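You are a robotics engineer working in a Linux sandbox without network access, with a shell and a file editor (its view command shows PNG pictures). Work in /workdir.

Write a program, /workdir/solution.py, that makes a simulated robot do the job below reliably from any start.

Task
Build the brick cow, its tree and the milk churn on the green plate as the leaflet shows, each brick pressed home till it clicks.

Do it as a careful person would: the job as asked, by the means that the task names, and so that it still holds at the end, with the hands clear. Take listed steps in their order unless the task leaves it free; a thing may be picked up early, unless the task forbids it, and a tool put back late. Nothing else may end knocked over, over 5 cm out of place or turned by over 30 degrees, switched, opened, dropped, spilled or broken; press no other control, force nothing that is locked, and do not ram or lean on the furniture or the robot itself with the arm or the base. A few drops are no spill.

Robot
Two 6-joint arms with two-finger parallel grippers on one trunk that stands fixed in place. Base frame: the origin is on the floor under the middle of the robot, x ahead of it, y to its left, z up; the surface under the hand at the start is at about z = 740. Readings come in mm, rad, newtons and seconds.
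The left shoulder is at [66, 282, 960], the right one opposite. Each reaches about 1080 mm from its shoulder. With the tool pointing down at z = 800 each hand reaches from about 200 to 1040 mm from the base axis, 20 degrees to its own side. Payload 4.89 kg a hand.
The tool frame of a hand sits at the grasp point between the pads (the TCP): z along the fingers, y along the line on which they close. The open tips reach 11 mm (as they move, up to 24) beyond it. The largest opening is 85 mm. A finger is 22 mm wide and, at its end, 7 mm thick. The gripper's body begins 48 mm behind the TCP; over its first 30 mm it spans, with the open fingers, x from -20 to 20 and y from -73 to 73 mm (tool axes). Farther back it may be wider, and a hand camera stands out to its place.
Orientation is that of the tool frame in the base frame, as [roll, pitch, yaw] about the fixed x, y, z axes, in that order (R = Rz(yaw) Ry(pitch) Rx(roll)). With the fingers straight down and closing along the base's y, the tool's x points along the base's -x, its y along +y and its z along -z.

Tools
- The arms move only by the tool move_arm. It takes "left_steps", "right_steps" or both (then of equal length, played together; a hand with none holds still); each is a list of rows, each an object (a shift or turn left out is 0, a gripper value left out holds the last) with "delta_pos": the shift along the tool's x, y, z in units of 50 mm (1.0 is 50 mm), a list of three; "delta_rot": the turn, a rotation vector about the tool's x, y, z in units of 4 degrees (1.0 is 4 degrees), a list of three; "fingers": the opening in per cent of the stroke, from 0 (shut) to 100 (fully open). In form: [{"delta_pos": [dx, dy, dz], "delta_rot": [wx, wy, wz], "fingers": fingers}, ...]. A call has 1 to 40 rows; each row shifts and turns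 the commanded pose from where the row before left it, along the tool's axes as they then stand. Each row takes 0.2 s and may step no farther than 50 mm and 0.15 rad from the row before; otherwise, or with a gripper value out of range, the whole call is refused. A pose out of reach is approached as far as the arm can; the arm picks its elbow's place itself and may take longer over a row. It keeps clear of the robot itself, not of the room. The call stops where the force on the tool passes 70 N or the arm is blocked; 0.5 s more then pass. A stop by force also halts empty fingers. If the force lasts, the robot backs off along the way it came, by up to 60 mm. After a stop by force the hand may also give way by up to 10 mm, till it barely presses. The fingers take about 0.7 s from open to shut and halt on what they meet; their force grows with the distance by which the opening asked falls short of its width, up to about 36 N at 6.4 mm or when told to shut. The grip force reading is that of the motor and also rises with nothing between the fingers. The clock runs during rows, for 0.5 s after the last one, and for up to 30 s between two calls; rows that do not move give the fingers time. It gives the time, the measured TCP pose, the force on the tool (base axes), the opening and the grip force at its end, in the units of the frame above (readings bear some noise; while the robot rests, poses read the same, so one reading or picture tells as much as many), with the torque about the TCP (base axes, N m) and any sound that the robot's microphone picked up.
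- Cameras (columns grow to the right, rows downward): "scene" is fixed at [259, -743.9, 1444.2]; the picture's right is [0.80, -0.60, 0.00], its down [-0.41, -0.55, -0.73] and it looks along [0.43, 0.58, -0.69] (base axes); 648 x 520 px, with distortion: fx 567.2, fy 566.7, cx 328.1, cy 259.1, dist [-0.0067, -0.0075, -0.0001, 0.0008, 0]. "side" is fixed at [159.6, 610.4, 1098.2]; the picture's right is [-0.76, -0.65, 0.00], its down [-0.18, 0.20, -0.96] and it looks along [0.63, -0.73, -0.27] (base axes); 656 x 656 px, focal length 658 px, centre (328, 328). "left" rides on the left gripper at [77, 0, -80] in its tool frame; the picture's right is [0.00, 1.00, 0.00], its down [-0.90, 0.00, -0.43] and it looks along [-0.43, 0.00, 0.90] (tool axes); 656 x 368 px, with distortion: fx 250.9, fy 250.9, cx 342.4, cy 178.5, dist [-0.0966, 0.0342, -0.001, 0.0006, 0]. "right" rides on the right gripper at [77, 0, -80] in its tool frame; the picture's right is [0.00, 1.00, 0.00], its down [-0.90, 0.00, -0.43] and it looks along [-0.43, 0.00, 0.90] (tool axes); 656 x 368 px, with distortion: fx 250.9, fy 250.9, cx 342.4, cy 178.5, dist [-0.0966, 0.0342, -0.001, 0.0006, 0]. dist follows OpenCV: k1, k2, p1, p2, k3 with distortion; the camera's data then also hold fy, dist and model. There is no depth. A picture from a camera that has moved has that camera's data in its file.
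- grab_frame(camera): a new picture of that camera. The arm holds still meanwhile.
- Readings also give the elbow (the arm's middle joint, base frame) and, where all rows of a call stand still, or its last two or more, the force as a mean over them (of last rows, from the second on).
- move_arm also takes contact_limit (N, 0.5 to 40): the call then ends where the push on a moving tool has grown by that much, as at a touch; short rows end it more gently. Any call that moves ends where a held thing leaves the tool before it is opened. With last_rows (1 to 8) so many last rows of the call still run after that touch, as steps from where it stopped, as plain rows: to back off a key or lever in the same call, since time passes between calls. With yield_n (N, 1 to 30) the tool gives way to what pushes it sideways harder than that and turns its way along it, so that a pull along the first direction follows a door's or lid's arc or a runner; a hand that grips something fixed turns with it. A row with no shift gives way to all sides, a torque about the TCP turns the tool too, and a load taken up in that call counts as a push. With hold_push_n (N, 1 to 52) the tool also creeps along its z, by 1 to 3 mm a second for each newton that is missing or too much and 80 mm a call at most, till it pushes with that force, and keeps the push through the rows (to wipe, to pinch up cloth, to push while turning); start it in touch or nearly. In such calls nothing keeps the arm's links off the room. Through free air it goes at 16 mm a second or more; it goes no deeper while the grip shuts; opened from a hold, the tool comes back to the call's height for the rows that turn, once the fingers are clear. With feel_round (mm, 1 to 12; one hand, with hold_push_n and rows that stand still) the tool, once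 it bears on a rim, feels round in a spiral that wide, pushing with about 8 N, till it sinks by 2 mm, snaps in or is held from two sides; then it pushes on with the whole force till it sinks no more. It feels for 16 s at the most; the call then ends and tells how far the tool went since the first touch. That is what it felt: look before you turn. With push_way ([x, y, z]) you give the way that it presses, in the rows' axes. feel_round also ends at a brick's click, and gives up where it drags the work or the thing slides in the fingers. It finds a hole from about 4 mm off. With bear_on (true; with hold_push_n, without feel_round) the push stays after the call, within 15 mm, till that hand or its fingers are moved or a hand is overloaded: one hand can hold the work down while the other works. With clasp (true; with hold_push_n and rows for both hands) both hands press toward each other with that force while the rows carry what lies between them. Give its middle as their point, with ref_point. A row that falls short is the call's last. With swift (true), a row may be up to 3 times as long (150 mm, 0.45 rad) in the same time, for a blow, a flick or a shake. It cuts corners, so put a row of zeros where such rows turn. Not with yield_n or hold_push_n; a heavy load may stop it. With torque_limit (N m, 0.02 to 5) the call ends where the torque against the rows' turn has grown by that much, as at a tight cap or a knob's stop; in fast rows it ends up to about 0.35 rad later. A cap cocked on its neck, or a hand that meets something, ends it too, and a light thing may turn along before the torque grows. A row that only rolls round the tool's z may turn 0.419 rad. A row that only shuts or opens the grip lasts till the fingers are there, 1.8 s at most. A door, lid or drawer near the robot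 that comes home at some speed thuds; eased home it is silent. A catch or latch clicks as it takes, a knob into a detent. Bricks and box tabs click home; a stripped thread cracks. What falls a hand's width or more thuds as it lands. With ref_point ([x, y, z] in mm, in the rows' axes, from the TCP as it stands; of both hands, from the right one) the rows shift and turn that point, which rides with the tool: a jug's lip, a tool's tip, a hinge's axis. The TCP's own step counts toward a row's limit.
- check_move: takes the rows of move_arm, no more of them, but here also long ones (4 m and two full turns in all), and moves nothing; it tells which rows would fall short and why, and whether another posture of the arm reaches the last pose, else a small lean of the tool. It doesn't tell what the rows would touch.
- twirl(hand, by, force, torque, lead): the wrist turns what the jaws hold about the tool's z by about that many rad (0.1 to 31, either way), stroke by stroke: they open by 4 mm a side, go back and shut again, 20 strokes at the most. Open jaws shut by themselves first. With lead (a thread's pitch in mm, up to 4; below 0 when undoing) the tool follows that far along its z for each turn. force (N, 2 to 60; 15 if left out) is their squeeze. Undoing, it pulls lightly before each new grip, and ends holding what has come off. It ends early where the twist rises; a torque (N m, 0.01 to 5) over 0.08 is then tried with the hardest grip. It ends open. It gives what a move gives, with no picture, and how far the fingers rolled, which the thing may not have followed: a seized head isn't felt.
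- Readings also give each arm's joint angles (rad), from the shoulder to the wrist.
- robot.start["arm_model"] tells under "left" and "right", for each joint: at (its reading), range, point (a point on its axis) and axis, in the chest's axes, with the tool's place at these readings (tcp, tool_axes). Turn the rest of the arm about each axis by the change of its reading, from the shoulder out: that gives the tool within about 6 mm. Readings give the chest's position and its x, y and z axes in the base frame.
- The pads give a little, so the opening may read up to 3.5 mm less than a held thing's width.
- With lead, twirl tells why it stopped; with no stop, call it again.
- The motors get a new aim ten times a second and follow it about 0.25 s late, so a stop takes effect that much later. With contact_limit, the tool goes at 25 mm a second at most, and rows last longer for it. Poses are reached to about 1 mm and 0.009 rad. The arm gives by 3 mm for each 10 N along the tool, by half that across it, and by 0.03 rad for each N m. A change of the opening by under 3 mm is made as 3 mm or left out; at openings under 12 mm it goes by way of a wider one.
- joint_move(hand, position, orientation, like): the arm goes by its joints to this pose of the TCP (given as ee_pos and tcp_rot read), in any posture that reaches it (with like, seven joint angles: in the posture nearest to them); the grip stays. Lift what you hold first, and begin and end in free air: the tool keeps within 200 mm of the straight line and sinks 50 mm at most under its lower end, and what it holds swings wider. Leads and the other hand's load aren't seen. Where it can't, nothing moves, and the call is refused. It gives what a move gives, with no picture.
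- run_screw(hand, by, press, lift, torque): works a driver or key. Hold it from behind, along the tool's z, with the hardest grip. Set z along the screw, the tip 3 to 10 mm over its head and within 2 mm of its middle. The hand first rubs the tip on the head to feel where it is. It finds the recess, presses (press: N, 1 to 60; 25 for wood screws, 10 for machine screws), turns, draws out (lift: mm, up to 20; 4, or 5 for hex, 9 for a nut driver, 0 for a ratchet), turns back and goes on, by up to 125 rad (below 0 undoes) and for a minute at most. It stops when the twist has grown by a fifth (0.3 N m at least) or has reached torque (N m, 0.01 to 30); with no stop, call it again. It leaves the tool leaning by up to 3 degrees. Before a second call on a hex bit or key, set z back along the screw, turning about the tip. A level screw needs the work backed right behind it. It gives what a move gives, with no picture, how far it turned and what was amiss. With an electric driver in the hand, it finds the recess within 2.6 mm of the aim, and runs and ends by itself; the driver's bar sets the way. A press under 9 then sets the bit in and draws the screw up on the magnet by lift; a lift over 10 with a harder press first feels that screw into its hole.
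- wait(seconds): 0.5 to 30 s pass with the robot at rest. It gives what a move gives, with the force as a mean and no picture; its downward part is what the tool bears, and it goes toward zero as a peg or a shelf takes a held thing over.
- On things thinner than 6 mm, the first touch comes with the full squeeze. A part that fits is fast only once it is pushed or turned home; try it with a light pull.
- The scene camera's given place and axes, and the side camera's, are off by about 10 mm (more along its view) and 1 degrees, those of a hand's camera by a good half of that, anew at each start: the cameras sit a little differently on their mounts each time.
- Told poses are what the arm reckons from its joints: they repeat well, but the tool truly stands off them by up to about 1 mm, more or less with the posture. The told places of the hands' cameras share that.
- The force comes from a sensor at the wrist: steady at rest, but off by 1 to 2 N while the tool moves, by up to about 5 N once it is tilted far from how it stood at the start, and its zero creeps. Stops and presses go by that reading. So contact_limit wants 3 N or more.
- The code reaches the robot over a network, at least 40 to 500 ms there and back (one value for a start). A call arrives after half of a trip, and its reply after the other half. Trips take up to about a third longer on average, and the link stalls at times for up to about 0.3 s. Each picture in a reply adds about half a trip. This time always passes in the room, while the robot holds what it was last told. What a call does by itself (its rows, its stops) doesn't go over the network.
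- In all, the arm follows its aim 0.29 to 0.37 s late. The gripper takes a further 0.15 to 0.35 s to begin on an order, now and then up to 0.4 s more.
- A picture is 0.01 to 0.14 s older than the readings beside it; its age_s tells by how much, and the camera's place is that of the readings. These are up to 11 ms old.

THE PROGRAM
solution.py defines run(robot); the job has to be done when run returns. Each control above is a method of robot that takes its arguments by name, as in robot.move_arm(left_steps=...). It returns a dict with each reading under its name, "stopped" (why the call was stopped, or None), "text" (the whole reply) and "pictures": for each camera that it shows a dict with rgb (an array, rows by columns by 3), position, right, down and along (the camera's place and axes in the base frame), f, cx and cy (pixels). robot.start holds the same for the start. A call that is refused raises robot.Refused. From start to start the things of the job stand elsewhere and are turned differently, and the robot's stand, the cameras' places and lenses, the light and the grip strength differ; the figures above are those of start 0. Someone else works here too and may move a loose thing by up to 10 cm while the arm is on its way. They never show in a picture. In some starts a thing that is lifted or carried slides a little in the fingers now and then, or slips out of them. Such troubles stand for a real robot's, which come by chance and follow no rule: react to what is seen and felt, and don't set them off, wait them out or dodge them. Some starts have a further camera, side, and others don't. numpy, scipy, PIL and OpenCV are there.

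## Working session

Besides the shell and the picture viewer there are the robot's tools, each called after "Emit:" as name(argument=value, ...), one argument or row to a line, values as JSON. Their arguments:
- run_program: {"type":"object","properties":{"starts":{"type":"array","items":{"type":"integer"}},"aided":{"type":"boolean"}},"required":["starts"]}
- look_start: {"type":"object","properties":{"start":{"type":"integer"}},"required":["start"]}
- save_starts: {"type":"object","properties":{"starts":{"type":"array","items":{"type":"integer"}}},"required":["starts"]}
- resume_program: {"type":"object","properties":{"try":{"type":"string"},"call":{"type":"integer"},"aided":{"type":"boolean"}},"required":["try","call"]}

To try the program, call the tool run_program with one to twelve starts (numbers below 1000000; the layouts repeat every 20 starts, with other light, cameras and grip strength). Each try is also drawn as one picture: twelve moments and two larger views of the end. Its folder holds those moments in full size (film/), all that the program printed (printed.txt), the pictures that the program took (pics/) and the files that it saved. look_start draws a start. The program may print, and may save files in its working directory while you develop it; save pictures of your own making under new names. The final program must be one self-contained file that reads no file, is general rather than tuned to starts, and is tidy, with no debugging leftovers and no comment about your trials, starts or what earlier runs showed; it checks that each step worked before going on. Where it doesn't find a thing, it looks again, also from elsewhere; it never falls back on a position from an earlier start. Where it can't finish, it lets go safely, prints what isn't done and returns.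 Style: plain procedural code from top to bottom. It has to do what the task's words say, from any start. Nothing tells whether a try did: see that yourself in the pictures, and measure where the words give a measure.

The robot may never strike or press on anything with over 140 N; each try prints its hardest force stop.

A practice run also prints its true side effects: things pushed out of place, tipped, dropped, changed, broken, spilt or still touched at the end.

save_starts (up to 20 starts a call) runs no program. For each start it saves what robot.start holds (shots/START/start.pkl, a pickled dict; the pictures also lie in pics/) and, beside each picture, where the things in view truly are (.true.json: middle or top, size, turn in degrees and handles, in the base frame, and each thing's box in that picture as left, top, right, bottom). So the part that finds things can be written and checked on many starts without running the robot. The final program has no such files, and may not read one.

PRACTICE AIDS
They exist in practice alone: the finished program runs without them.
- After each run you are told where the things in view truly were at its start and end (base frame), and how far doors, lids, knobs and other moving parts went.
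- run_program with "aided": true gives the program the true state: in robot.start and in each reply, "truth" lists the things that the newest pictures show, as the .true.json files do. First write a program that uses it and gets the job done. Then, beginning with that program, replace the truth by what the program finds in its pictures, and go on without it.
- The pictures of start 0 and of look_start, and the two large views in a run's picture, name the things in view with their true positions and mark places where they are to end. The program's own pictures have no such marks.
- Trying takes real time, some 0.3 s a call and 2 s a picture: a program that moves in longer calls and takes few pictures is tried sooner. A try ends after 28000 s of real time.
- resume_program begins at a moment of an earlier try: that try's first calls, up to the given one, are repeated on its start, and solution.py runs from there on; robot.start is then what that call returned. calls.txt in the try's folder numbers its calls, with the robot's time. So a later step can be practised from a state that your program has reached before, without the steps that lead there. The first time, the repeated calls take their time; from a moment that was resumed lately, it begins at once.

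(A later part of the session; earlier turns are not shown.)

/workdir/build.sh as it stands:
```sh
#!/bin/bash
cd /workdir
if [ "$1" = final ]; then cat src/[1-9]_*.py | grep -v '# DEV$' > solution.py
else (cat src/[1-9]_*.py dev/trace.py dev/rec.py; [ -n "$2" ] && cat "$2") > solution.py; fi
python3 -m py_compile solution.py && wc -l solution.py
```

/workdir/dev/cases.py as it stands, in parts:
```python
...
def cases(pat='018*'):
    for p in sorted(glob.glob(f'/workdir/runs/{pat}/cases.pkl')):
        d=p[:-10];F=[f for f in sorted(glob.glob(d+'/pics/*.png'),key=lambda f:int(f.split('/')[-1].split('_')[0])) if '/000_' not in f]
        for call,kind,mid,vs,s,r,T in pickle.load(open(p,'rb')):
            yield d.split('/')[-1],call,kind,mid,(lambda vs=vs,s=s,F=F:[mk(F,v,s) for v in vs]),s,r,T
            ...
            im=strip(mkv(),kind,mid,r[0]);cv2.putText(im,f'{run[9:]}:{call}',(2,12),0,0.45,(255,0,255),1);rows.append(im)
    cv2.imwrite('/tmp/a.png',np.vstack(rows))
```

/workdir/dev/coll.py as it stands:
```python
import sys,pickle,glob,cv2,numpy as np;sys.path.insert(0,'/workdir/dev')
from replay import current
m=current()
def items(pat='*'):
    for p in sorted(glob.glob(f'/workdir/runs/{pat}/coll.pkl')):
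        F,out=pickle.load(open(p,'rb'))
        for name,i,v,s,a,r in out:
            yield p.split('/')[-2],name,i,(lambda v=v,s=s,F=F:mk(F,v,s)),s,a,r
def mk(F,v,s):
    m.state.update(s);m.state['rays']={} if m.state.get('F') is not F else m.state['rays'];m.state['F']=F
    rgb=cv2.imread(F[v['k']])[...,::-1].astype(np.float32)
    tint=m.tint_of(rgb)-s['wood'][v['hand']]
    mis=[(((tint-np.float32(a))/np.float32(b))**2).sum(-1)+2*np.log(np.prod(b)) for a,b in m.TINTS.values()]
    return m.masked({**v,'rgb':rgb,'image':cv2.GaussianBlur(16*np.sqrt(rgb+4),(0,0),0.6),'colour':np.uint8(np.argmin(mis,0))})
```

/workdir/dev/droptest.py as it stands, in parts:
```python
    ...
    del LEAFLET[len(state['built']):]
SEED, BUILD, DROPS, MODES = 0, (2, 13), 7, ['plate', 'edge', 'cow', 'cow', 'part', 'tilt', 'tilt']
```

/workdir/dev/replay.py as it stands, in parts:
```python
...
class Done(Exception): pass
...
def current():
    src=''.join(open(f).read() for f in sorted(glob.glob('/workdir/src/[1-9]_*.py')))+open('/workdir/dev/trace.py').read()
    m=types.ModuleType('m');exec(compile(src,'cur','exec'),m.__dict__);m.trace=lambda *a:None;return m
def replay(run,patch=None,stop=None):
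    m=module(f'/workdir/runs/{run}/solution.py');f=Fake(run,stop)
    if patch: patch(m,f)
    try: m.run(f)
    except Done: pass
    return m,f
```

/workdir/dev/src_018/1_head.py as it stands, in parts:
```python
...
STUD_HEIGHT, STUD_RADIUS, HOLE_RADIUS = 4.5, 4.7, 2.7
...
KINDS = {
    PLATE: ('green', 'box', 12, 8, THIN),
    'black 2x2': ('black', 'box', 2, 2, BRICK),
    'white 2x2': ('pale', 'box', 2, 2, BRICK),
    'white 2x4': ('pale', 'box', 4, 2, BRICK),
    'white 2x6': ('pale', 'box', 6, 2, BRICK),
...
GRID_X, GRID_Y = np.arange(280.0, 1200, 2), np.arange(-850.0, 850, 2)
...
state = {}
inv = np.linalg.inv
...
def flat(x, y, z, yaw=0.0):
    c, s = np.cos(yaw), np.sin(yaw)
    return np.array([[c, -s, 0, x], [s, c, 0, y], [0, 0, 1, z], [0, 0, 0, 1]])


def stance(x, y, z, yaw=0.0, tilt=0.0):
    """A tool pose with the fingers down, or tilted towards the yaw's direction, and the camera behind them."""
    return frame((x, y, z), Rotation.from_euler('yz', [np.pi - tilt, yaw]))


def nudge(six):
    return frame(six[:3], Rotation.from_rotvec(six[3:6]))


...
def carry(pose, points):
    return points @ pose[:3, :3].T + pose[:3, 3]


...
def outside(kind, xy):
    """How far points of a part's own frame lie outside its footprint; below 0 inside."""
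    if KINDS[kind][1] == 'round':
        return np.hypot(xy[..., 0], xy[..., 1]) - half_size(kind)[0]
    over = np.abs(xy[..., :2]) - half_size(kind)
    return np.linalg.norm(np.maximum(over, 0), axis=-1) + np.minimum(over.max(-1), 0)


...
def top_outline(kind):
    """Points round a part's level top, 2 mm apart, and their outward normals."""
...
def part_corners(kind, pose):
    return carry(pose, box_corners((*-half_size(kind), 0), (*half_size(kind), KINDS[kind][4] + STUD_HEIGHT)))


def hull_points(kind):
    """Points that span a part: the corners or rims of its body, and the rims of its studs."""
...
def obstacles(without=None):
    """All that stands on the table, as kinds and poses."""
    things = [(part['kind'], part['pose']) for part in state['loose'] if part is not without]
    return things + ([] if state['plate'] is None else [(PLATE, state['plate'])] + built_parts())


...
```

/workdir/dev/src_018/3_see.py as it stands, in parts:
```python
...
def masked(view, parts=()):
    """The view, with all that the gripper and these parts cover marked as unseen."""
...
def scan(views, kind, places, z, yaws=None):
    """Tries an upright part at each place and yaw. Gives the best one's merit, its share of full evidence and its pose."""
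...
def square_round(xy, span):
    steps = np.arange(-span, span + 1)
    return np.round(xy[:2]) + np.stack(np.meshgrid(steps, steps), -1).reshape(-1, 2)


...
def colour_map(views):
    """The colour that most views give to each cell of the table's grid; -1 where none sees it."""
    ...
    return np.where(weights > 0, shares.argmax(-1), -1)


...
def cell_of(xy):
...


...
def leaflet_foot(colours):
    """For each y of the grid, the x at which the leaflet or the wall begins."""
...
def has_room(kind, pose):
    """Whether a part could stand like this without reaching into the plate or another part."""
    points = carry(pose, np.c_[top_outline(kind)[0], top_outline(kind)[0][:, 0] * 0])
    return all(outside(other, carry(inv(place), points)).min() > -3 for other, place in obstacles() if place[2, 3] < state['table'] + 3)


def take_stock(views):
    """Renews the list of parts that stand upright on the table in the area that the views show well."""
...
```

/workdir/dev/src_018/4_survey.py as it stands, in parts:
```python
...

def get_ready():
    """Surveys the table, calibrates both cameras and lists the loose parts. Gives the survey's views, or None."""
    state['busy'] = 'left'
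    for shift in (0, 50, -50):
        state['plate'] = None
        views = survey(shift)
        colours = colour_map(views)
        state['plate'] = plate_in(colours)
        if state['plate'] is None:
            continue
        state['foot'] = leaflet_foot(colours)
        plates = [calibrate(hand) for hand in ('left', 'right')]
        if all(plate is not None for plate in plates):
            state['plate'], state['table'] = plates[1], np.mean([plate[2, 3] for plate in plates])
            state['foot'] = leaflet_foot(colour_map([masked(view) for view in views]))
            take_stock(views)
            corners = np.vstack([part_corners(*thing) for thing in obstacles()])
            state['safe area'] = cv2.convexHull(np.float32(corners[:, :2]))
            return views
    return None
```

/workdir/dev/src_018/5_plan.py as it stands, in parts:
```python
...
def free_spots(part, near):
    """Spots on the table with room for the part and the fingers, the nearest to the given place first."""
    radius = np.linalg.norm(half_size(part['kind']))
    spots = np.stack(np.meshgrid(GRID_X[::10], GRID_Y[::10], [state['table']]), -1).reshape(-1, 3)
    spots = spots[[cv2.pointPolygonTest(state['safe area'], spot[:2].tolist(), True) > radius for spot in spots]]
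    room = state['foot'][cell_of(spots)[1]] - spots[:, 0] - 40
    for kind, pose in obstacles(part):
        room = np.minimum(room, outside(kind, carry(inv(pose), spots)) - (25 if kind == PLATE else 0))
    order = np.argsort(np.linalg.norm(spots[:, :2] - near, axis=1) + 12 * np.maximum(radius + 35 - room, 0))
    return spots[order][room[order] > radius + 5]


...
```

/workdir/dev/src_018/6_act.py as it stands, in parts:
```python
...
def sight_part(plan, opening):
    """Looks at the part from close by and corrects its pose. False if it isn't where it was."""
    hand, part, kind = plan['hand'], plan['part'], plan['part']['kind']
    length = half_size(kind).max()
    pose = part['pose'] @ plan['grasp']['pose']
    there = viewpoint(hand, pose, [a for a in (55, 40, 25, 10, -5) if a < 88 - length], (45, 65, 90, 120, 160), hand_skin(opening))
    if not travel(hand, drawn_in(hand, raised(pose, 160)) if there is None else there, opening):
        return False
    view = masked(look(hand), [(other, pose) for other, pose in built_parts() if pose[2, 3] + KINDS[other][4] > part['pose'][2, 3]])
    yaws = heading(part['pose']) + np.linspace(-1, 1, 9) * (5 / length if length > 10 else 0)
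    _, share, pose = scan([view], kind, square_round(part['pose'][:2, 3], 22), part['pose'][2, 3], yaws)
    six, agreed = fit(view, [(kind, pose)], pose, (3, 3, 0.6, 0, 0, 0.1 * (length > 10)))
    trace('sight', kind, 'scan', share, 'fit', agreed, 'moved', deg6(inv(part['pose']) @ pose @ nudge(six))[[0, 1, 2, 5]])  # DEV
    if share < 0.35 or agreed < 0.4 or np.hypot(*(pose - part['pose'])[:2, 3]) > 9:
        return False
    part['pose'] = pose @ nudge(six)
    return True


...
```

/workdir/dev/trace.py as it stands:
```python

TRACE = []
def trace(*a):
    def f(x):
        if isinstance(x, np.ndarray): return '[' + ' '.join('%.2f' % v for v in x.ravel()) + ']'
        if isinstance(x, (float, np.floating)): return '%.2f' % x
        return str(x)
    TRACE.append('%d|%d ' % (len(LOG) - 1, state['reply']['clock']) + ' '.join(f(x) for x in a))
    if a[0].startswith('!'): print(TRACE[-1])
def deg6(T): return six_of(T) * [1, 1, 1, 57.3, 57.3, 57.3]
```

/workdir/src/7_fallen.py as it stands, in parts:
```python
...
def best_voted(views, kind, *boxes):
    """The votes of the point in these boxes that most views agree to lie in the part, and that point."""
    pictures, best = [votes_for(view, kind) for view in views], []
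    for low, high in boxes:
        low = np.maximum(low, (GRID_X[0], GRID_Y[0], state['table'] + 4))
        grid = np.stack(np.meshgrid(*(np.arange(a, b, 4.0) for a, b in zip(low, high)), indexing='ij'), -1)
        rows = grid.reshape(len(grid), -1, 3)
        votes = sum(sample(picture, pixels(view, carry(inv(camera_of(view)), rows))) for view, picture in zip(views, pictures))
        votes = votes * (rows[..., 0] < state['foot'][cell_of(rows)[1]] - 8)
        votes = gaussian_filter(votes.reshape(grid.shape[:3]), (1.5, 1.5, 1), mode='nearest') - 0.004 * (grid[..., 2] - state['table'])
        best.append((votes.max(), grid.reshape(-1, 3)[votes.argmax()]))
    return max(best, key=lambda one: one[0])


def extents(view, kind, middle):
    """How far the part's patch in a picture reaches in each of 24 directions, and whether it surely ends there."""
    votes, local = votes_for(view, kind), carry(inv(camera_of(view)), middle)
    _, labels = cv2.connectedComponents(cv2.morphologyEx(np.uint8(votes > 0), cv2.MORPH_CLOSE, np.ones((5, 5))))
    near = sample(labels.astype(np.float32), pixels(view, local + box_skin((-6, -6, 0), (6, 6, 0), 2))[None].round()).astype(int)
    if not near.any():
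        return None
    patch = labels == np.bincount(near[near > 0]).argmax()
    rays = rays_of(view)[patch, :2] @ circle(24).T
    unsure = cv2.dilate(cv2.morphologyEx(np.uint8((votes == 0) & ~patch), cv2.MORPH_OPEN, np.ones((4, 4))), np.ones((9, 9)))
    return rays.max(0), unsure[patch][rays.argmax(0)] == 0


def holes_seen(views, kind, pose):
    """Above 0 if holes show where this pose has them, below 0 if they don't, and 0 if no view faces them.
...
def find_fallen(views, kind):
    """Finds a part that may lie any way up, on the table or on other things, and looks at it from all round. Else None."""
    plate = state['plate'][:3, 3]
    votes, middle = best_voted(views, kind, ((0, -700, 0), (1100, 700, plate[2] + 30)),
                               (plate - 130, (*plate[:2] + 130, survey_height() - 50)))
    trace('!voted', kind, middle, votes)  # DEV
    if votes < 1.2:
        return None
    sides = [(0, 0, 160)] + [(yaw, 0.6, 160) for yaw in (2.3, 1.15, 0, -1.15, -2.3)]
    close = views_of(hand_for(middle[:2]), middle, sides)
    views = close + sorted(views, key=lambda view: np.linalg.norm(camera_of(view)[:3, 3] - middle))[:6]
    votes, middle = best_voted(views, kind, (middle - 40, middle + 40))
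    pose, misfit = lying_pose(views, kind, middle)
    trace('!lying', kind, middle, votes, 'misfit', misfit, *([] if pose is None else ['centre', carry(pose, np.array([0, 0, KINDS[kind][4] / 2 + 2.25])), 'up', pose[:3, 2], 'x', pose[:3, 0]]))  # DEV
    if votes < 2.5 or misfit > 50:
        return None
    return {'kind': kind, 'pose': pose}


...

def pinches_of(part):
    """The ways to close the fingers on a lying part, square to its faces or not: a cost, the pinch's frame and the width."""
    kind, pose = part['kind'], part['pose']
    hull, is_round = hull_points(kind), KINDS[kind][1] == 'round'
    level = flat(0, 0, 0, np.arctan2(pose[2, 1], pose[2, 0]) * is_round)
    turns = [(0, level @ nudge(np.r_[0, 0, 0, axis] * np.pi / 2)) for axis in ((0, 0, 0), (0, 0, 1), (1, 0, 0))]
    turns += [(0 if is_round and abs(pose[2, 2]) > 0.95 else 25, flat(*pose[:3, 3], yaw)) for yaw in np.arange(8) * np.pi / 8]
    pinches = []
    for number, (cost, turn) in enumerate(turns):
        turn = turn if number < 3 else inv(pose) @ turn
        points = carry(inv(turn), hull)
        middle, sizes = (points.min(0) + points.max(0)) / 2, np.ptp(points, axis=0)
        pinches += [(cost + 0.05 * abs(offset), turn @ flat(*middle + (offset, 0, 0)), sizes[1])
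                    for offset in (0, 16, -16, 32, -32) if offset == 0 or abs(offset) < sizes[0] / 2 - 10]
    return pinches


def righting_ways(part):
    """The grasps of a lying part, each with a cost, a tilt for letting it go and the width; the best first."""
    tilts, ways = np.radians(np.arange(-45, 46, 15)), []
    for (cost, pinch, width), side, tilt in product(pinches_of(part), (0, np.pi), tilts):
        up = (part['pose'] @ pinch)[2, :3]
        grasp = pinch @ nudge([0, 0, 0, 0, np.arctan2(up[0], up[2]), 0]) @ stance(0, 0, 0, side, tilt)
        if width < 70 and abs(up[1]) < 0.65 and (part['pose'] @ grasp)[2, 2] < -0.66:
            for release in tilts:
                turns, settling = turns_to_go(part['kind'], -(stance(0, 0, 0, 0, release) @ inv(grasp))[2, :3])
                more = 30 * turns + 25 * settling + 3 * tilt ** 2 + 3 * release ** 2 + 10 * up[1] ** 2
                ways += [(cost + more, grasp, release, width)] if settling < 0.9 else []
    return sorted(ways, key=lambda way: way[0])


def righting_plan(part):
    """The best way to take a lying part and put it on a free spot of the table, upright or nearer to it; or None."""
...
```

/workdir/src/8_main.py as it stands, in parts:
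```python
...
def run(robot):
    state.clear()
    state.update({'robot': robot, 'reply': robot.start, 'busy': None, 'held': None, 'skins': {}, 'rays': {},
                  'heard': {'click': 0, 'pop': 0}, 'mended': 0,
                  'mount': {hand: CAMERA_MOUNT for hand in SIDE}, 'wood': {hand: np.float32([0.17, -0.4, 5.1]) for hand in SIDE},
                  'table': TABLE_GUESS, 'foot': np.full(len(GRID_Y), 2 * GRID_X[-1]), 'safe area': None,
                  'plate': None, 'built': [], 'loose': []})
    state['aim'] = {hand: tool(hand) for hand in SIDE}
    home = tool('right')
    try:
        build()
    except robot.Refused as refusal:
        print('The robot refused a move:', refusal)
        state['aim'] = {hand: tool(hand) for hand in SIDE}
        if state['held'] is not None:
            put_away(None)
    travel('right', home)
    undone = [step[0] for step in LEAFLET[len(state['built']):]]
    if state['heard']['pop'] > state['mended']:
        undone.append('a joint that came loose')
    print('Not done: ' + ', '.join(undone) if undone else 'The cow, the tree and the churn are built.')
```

```bash
cd /workdir && python3 - <<'E'
p='src/7_fallen.py';s=open(p).read()
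a=s.index('def pinches_of');b=s.index('def righting_ways')
s=s[:a]+'''def pinches_of(part):
    """The ways to close the fingers on a lying part, square to its faces or not: a cost, the pinch's frame and the width."""
    kind, pose = part['kind'], part['pose']
    hull, is_round = hull_points(kind), KINDS[kind][1] == 'round'
    level = flat(0, 0, 0, np.arctan2(pose[2, 1], pose[2, 0]) * is_round)
    turns = [(0, level @ nudge(np.r_[0, 0, 0, axis] * np.pi / 2)) for axis in ((0, 0, 0), (0, 0, 1), (1, 0, 0))]
    askew = 0 if is_round and abs(pose[2, 2]) > 0.95 else 25
    turns += [(askew, inv(pose) @ flat(*pose[:3, 3], yaw)) for yaw in np.arange(8) * np.pi / 8]
    pinches = []
    for cost, turn in turns:
        points = carry(inv(turn), hull)
        middle, sizes = (points.min(0) + points.max(0)) / 2, np.ptp(points, axis=0)
        pinches += [(cost + 0.05 * abs(offset), turn @ flat(*middle + (offset, 0, 0)), sizes[1])
                    for offset in (0, 16, -16, 32, -32) if offset == 0 or abs(offset) < sizes[0] / 2 - 10]
    return pinches


'''+s[b:]
s=s.replace('''        return None
    return {'kind': kind, 'pose': pose}
''','''        return None
    if pose[2, 2] > 0.99 and pose[2, 3] < state['table'] + 3 and has_room(kind, pose):
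        pose = scan(close, kind, square_round(pose[:2, 3], 4), state['table'])[2]
    return {'kind': kind, 'pose': pose}
''')
open(p,'w').write(s)
p='src/6_act.py';s=open(p).read()
s=s.replace('''    if share < 0.35 or agreed < 0.4 or np.hypot(*(pose - part['pose'])[:2, 3]) > 9:
        return False
''','''    upright = holes_seen([view], kind, pose) > holes_seen([view], kind, pose @ stance(0, 0, KINDS[kind][4] + STUD_HEIGHT))
    if share < 0.35 or agreed < 0.4 or not upright or np.hypot(*(pose - part['pose'])[:2, 3]) > 9:
        return False
''')
open(p,'w').write(s)
E
cat > /tmp/cm.py <<'E'
import sys;sys.path.insert(0,'/workdir/dev')
from replay import *
from multiprocessing import Pool
PAL=np.array([[180,200,220],[255,255,255],[0,0,0],[30,60,120],[0,0,255],[200,130,255],[0,220,255],[60,230,160],[40,130,20],[128,128,128]],np.uint8)
def one(run):
    out={}
    def patch(m,f):
        t=m.take_stock
        def w(views):
            t(views);out['c']=m.colour_map(views);out['f']=m.state['foot']
            L=m.obstacles();g=[]
            for i,(k,p) in enumerate(L):
                pts=m.carry(p,np.c_[m.top_outline(k)[0],m.top_outline(k)[0][:,0]*0])
                g+=[m.outside(k2,m.carry(m.inv(p2),pts)).min() for j,(k2,p2) in enumerate(L) if j!=i]
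            out['g']=min(g);raise Done()
        m.take_stock=w
    replay(run,patch)
    im=PAL[out['c']];im[np.clip((out['f']-280)//2,0,459).astype(int),np.arange(850)]=(255,0,255)
    print(run,'min gap',round(out['g'],1))
    return cv2.resize(im[::-1,::-1],None,fx=.6,fy=.6,interpolation=0)
with Pool(2) as P: ims=P.map(one,['017_start%d'%i for i in (12,13,14,15,16,17,18,19,21,26,31,36)])
cv2.imwrite('/tmp/a.png',np.vstack([np.hstack(ims[i:i+3]) for i in range(0,12,3)]))
E
OMP_NUM_THREADS=1 python3 /tmp/cm.py
```

```text
(no output)
```

View /tmp/a.png

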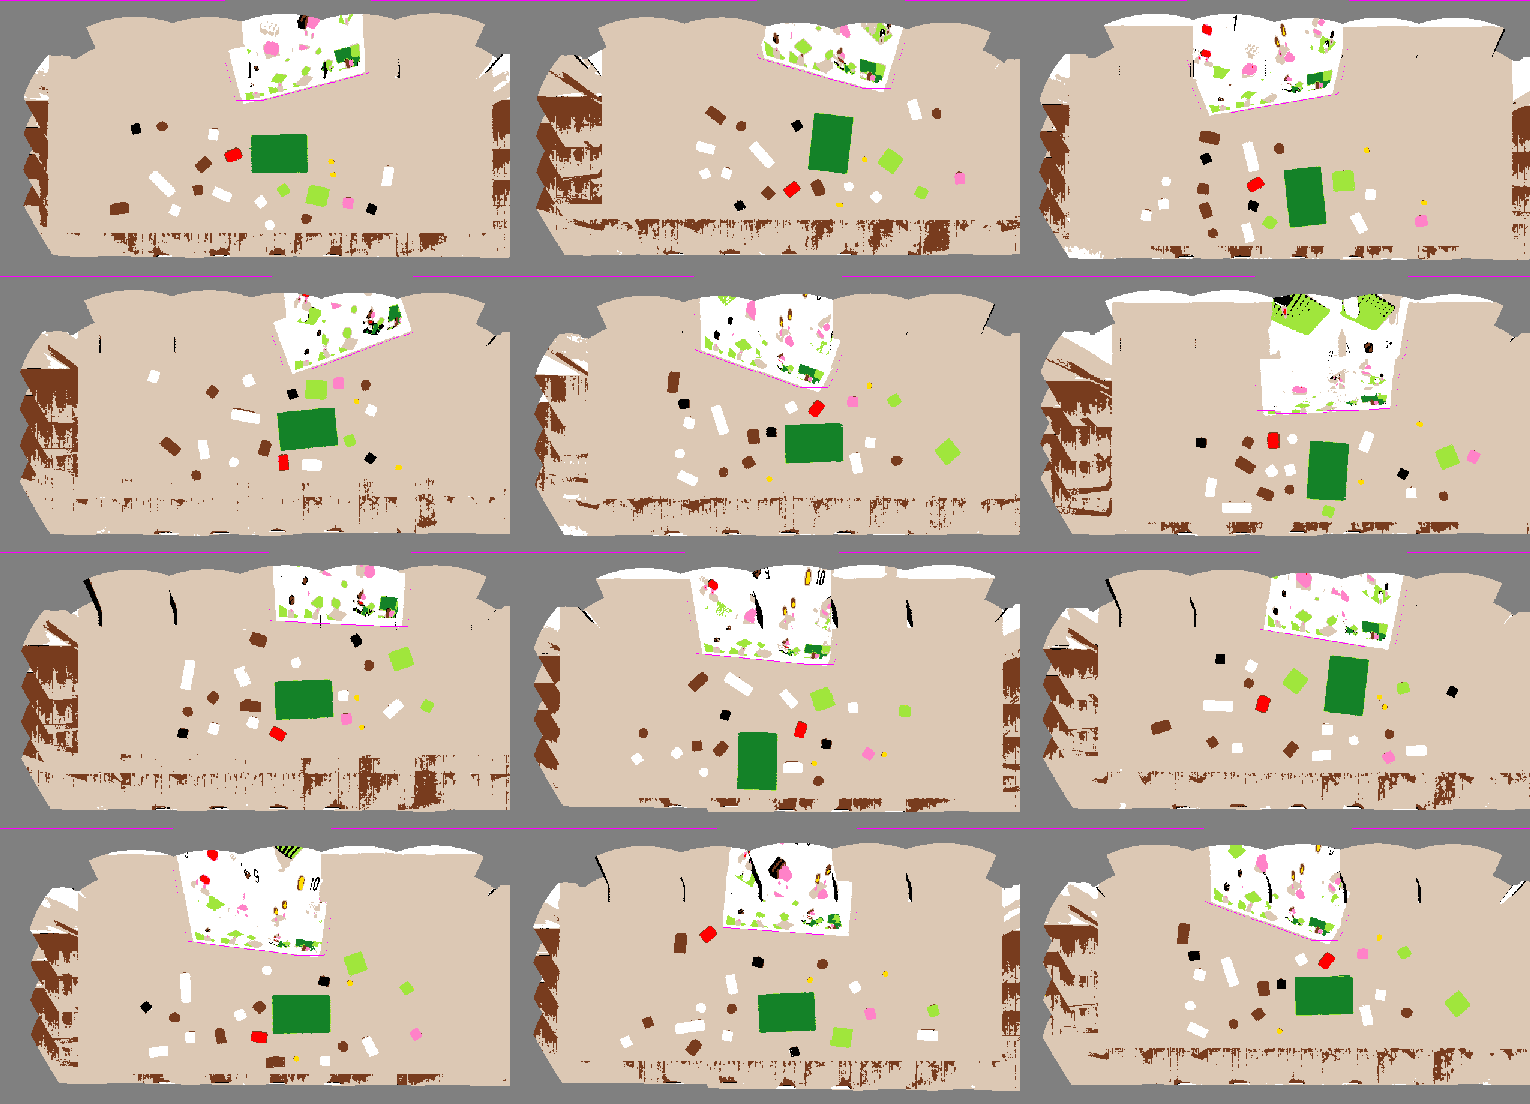

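```bash
cd /workdir && python3 - <<'E'
p='src/4_survey.py';s=open(p).read()
s=s.replace('''            state['foot'] = leaflet_foot(colour_map([masked(view) for view in views]))
            take_stock(views)
            corners = np.vstack([part_corners(*thing) for thing in obstacles()])
            state['safe area'] = cv2.convexHull(np.float32(corners[:, :2]))
            return views
''','''            colours = colour_map([masked(view) for view in views])
            state['foot'] = leaflet_foot(colours)
            take_stock(views)
            mark_areas(colours)
            return views
''')
s=s.replace('''def get_ready():''','''def mark_areas(colours):
    """Notes where parts may be put, which is among the others, and where fallen ones are sought: on all the bare table."""
    corners = np.vstack([part_corners(*thing) for thing in obstacles()])
    among = cv2.fillConvexPoly(np.zeros(colours.shape, np.uint8), cv2.convexHull(np.int32(cell_of(corners)[::-1]).T.copy()), 1)
    state['work area'] = 2 * cv2.distanceTransform(among, cv2.DIST_L2, 5)
    bare = np.uint8(colours == 0) | cv2.dilate(among, np.ones((31, 31)))
    state['search area'] = cv2.erode(bare, np.ones((25, 25))) * (GRID_X[:, None] < state['foot'] - 8)


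def get_ready():''')
open(p,'w').write(s)
p='src/5_plan.py';s=open(p).read()
s=s.replace('''    spots = spots[[cv2.pointPolygonTest(state['safe area'], spot[:2].tolist(), True) > radius for spot in spots]]
''','''    spots = spots[state['work area'][cell_of(spots)] > radius]
''')
open(p,'w').write(s)
p='src/7_fallen.py';s=open(p).read()
s=s.replace('''        votes = votes * (rows[..., 0] < state['foot'][cell_of(rows)[1]] - 8)
''','''        votes = votes * state['search area'][cell_of(rows)]
''')
s=s.replace('''((0, -700, 0), (1100, 700, plate[2] + 30)),''','''((0, GRID_Y[0], 0), (GRID_X[-1], GRID_Y[-1], plate[2] + 30)),''')
open(p,'w').write(s)
p='src/8_main.py';s=open(p).read()
s=s.replace(''' 'safe area': None,''','')
open(p,'w').write(s)
p='src/3_see.py';s=open(p).read()
s=s.replace('''    """Whether a part could stand like this without reaching into the plate or another part."""''','''    """Whether a part that stands like this is clear of the plate and the other parts, so that it can't be leaning on them."""''')
s=s.replace(".min() > -3 for other",".min() > 3 for other")
open(p,'w').write(s)
s=open('dev/droptest.py').read().replace("'safe area'","'work area', 'search area'").replace("SEED, BUILD, DROPS, MODES = 0,","SEED, BUILD, DROPS, MODES = 1,");open('dev/droptest.py','w').write(s)
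s=open('dev/coll.py').read().replace("m.state['F']=F","m.state['F']=F;m.state.setdefault('search area',np.ones((460,850)))");open('dev/coll.py','w').write(s)
E
grep -n "safe area" src/*.py; cat > /tmp/p.py <<'E'
import sys,time;sys.path.insert(0,'/workdir/dev')
from cases import *
for run,call,kind,mid,mkv,s,r,T in cases('018*'):
    if f'{run[9:]}:{call}' in '3:506 12:532 2:521 12:354 8:293 2:465 8:590 3:436 10:295 2:533 7:387'.split():
        m.state.update(s);m.state.update(skins={},busy=None)
        a=np.zeros((460,850),np.uint8);cv2.fillConvexPoly(a,np.int32(m.cell_of(s['safe area'][:,0])[::-1]).T.copy(),1);m.state['work area']=2*cv2.distanceTransform(a,cv2.DIST_L2,5)
        t=time.time();part={'kind':kind,'pose':r[0]};W=m.righting_ways(part);p=m.righting_plan(part)
        print(run,call,kind,len(W),'%.1fs'%(time.time()-t),None if p is None else (p['hand'],round(p['width'],1),np.round((r[0]@p['pose'])[:3,2],2),np.round(p['spot'][:3,2],2)))
E
python3 /tmp/p.py
```

```text
018_start10 295 brown round 904 0.5s ('right', np.float64(31.8), array([ 0., -0., -1.]), array([ 0.1 , -0.01,  0.99]))
018_start12 354 yellow round 958 1.7s ('right', np.float64(23.7), array([ 0.35,  0.39, -0.85]), array([ 0.9 , -0.44,  0.  ]))
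018_start12 532 brown round 876 0.2s ('right', np.float64(33.7), array([-0.  , -0.71, -0.71]), array([ 0.12,  0.98, -0.13]))
018_start2 465 pink slope 738 0.2s ('right', np.float64(33.4), array([ 0.27,  0.65, -0.71]), array([-0.23, -0.72,  0.65]))
018_start2 521 brown 2x4 1430 0.1s ('right', np.float64(31.8), array([-0.11,  0.25, -0.96]), array([ 0.03, -0.03,  1.  ]))
018_start2 533 lime 2x2 910 0.1s ('right', np.float64(31.8), array([ 0.33, -0.03, -0.94]), array([0.  , 0.04, 1.  ]))
018_start3 436 yellow round 980 0.1s ('right', np.float64(15.6), array([ 0.09, -0.7 , -0.71]), array([0.03, 0.04, 1.  ]))
018_start3 506 pink slope 896 0.3s ('right', np.float64(31.8), array([-0.23,  0.13, -0.97]), array([-0.02,  0.01,  1.  ]))
018_start7 387 grey round 910 0.1s ('right', np.float64(31.6), array([ 0.51, -0.49, -0.71]), array([ 0.  , -0.02,  1.  ]))
018_start8 293 white 2x4 1226 0.1s ('right', np.float64(63.8), array([ 0.14,  0.1 , -0.99]), array([ 0.02, -0.03,  1.  ]))
018_start8 590 pink slope 902 0.1s ('right', np.float64(31.8), array([ 0.03,  0.08, -1.  ]), array([ 0.02, -0.01,  1.  ]))
```

```bash
cd /workdir && sed -i 's/more = 30 \* turns + 25 \* settling + 3 \* tilt \*\* 2 + 3 \* release \*\* 2 + 10 \* up\[1\] \*\* 2/more = 30 * turns + 25 * settling + 3 * tilt ** 2 + 3 * release ** 2 + 10 * up[1] ** 2 + 0.04 * width/' src/7_fallen.py && ./build.sh dev dev/droptest.py
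```

```text
1685 solution.py
```

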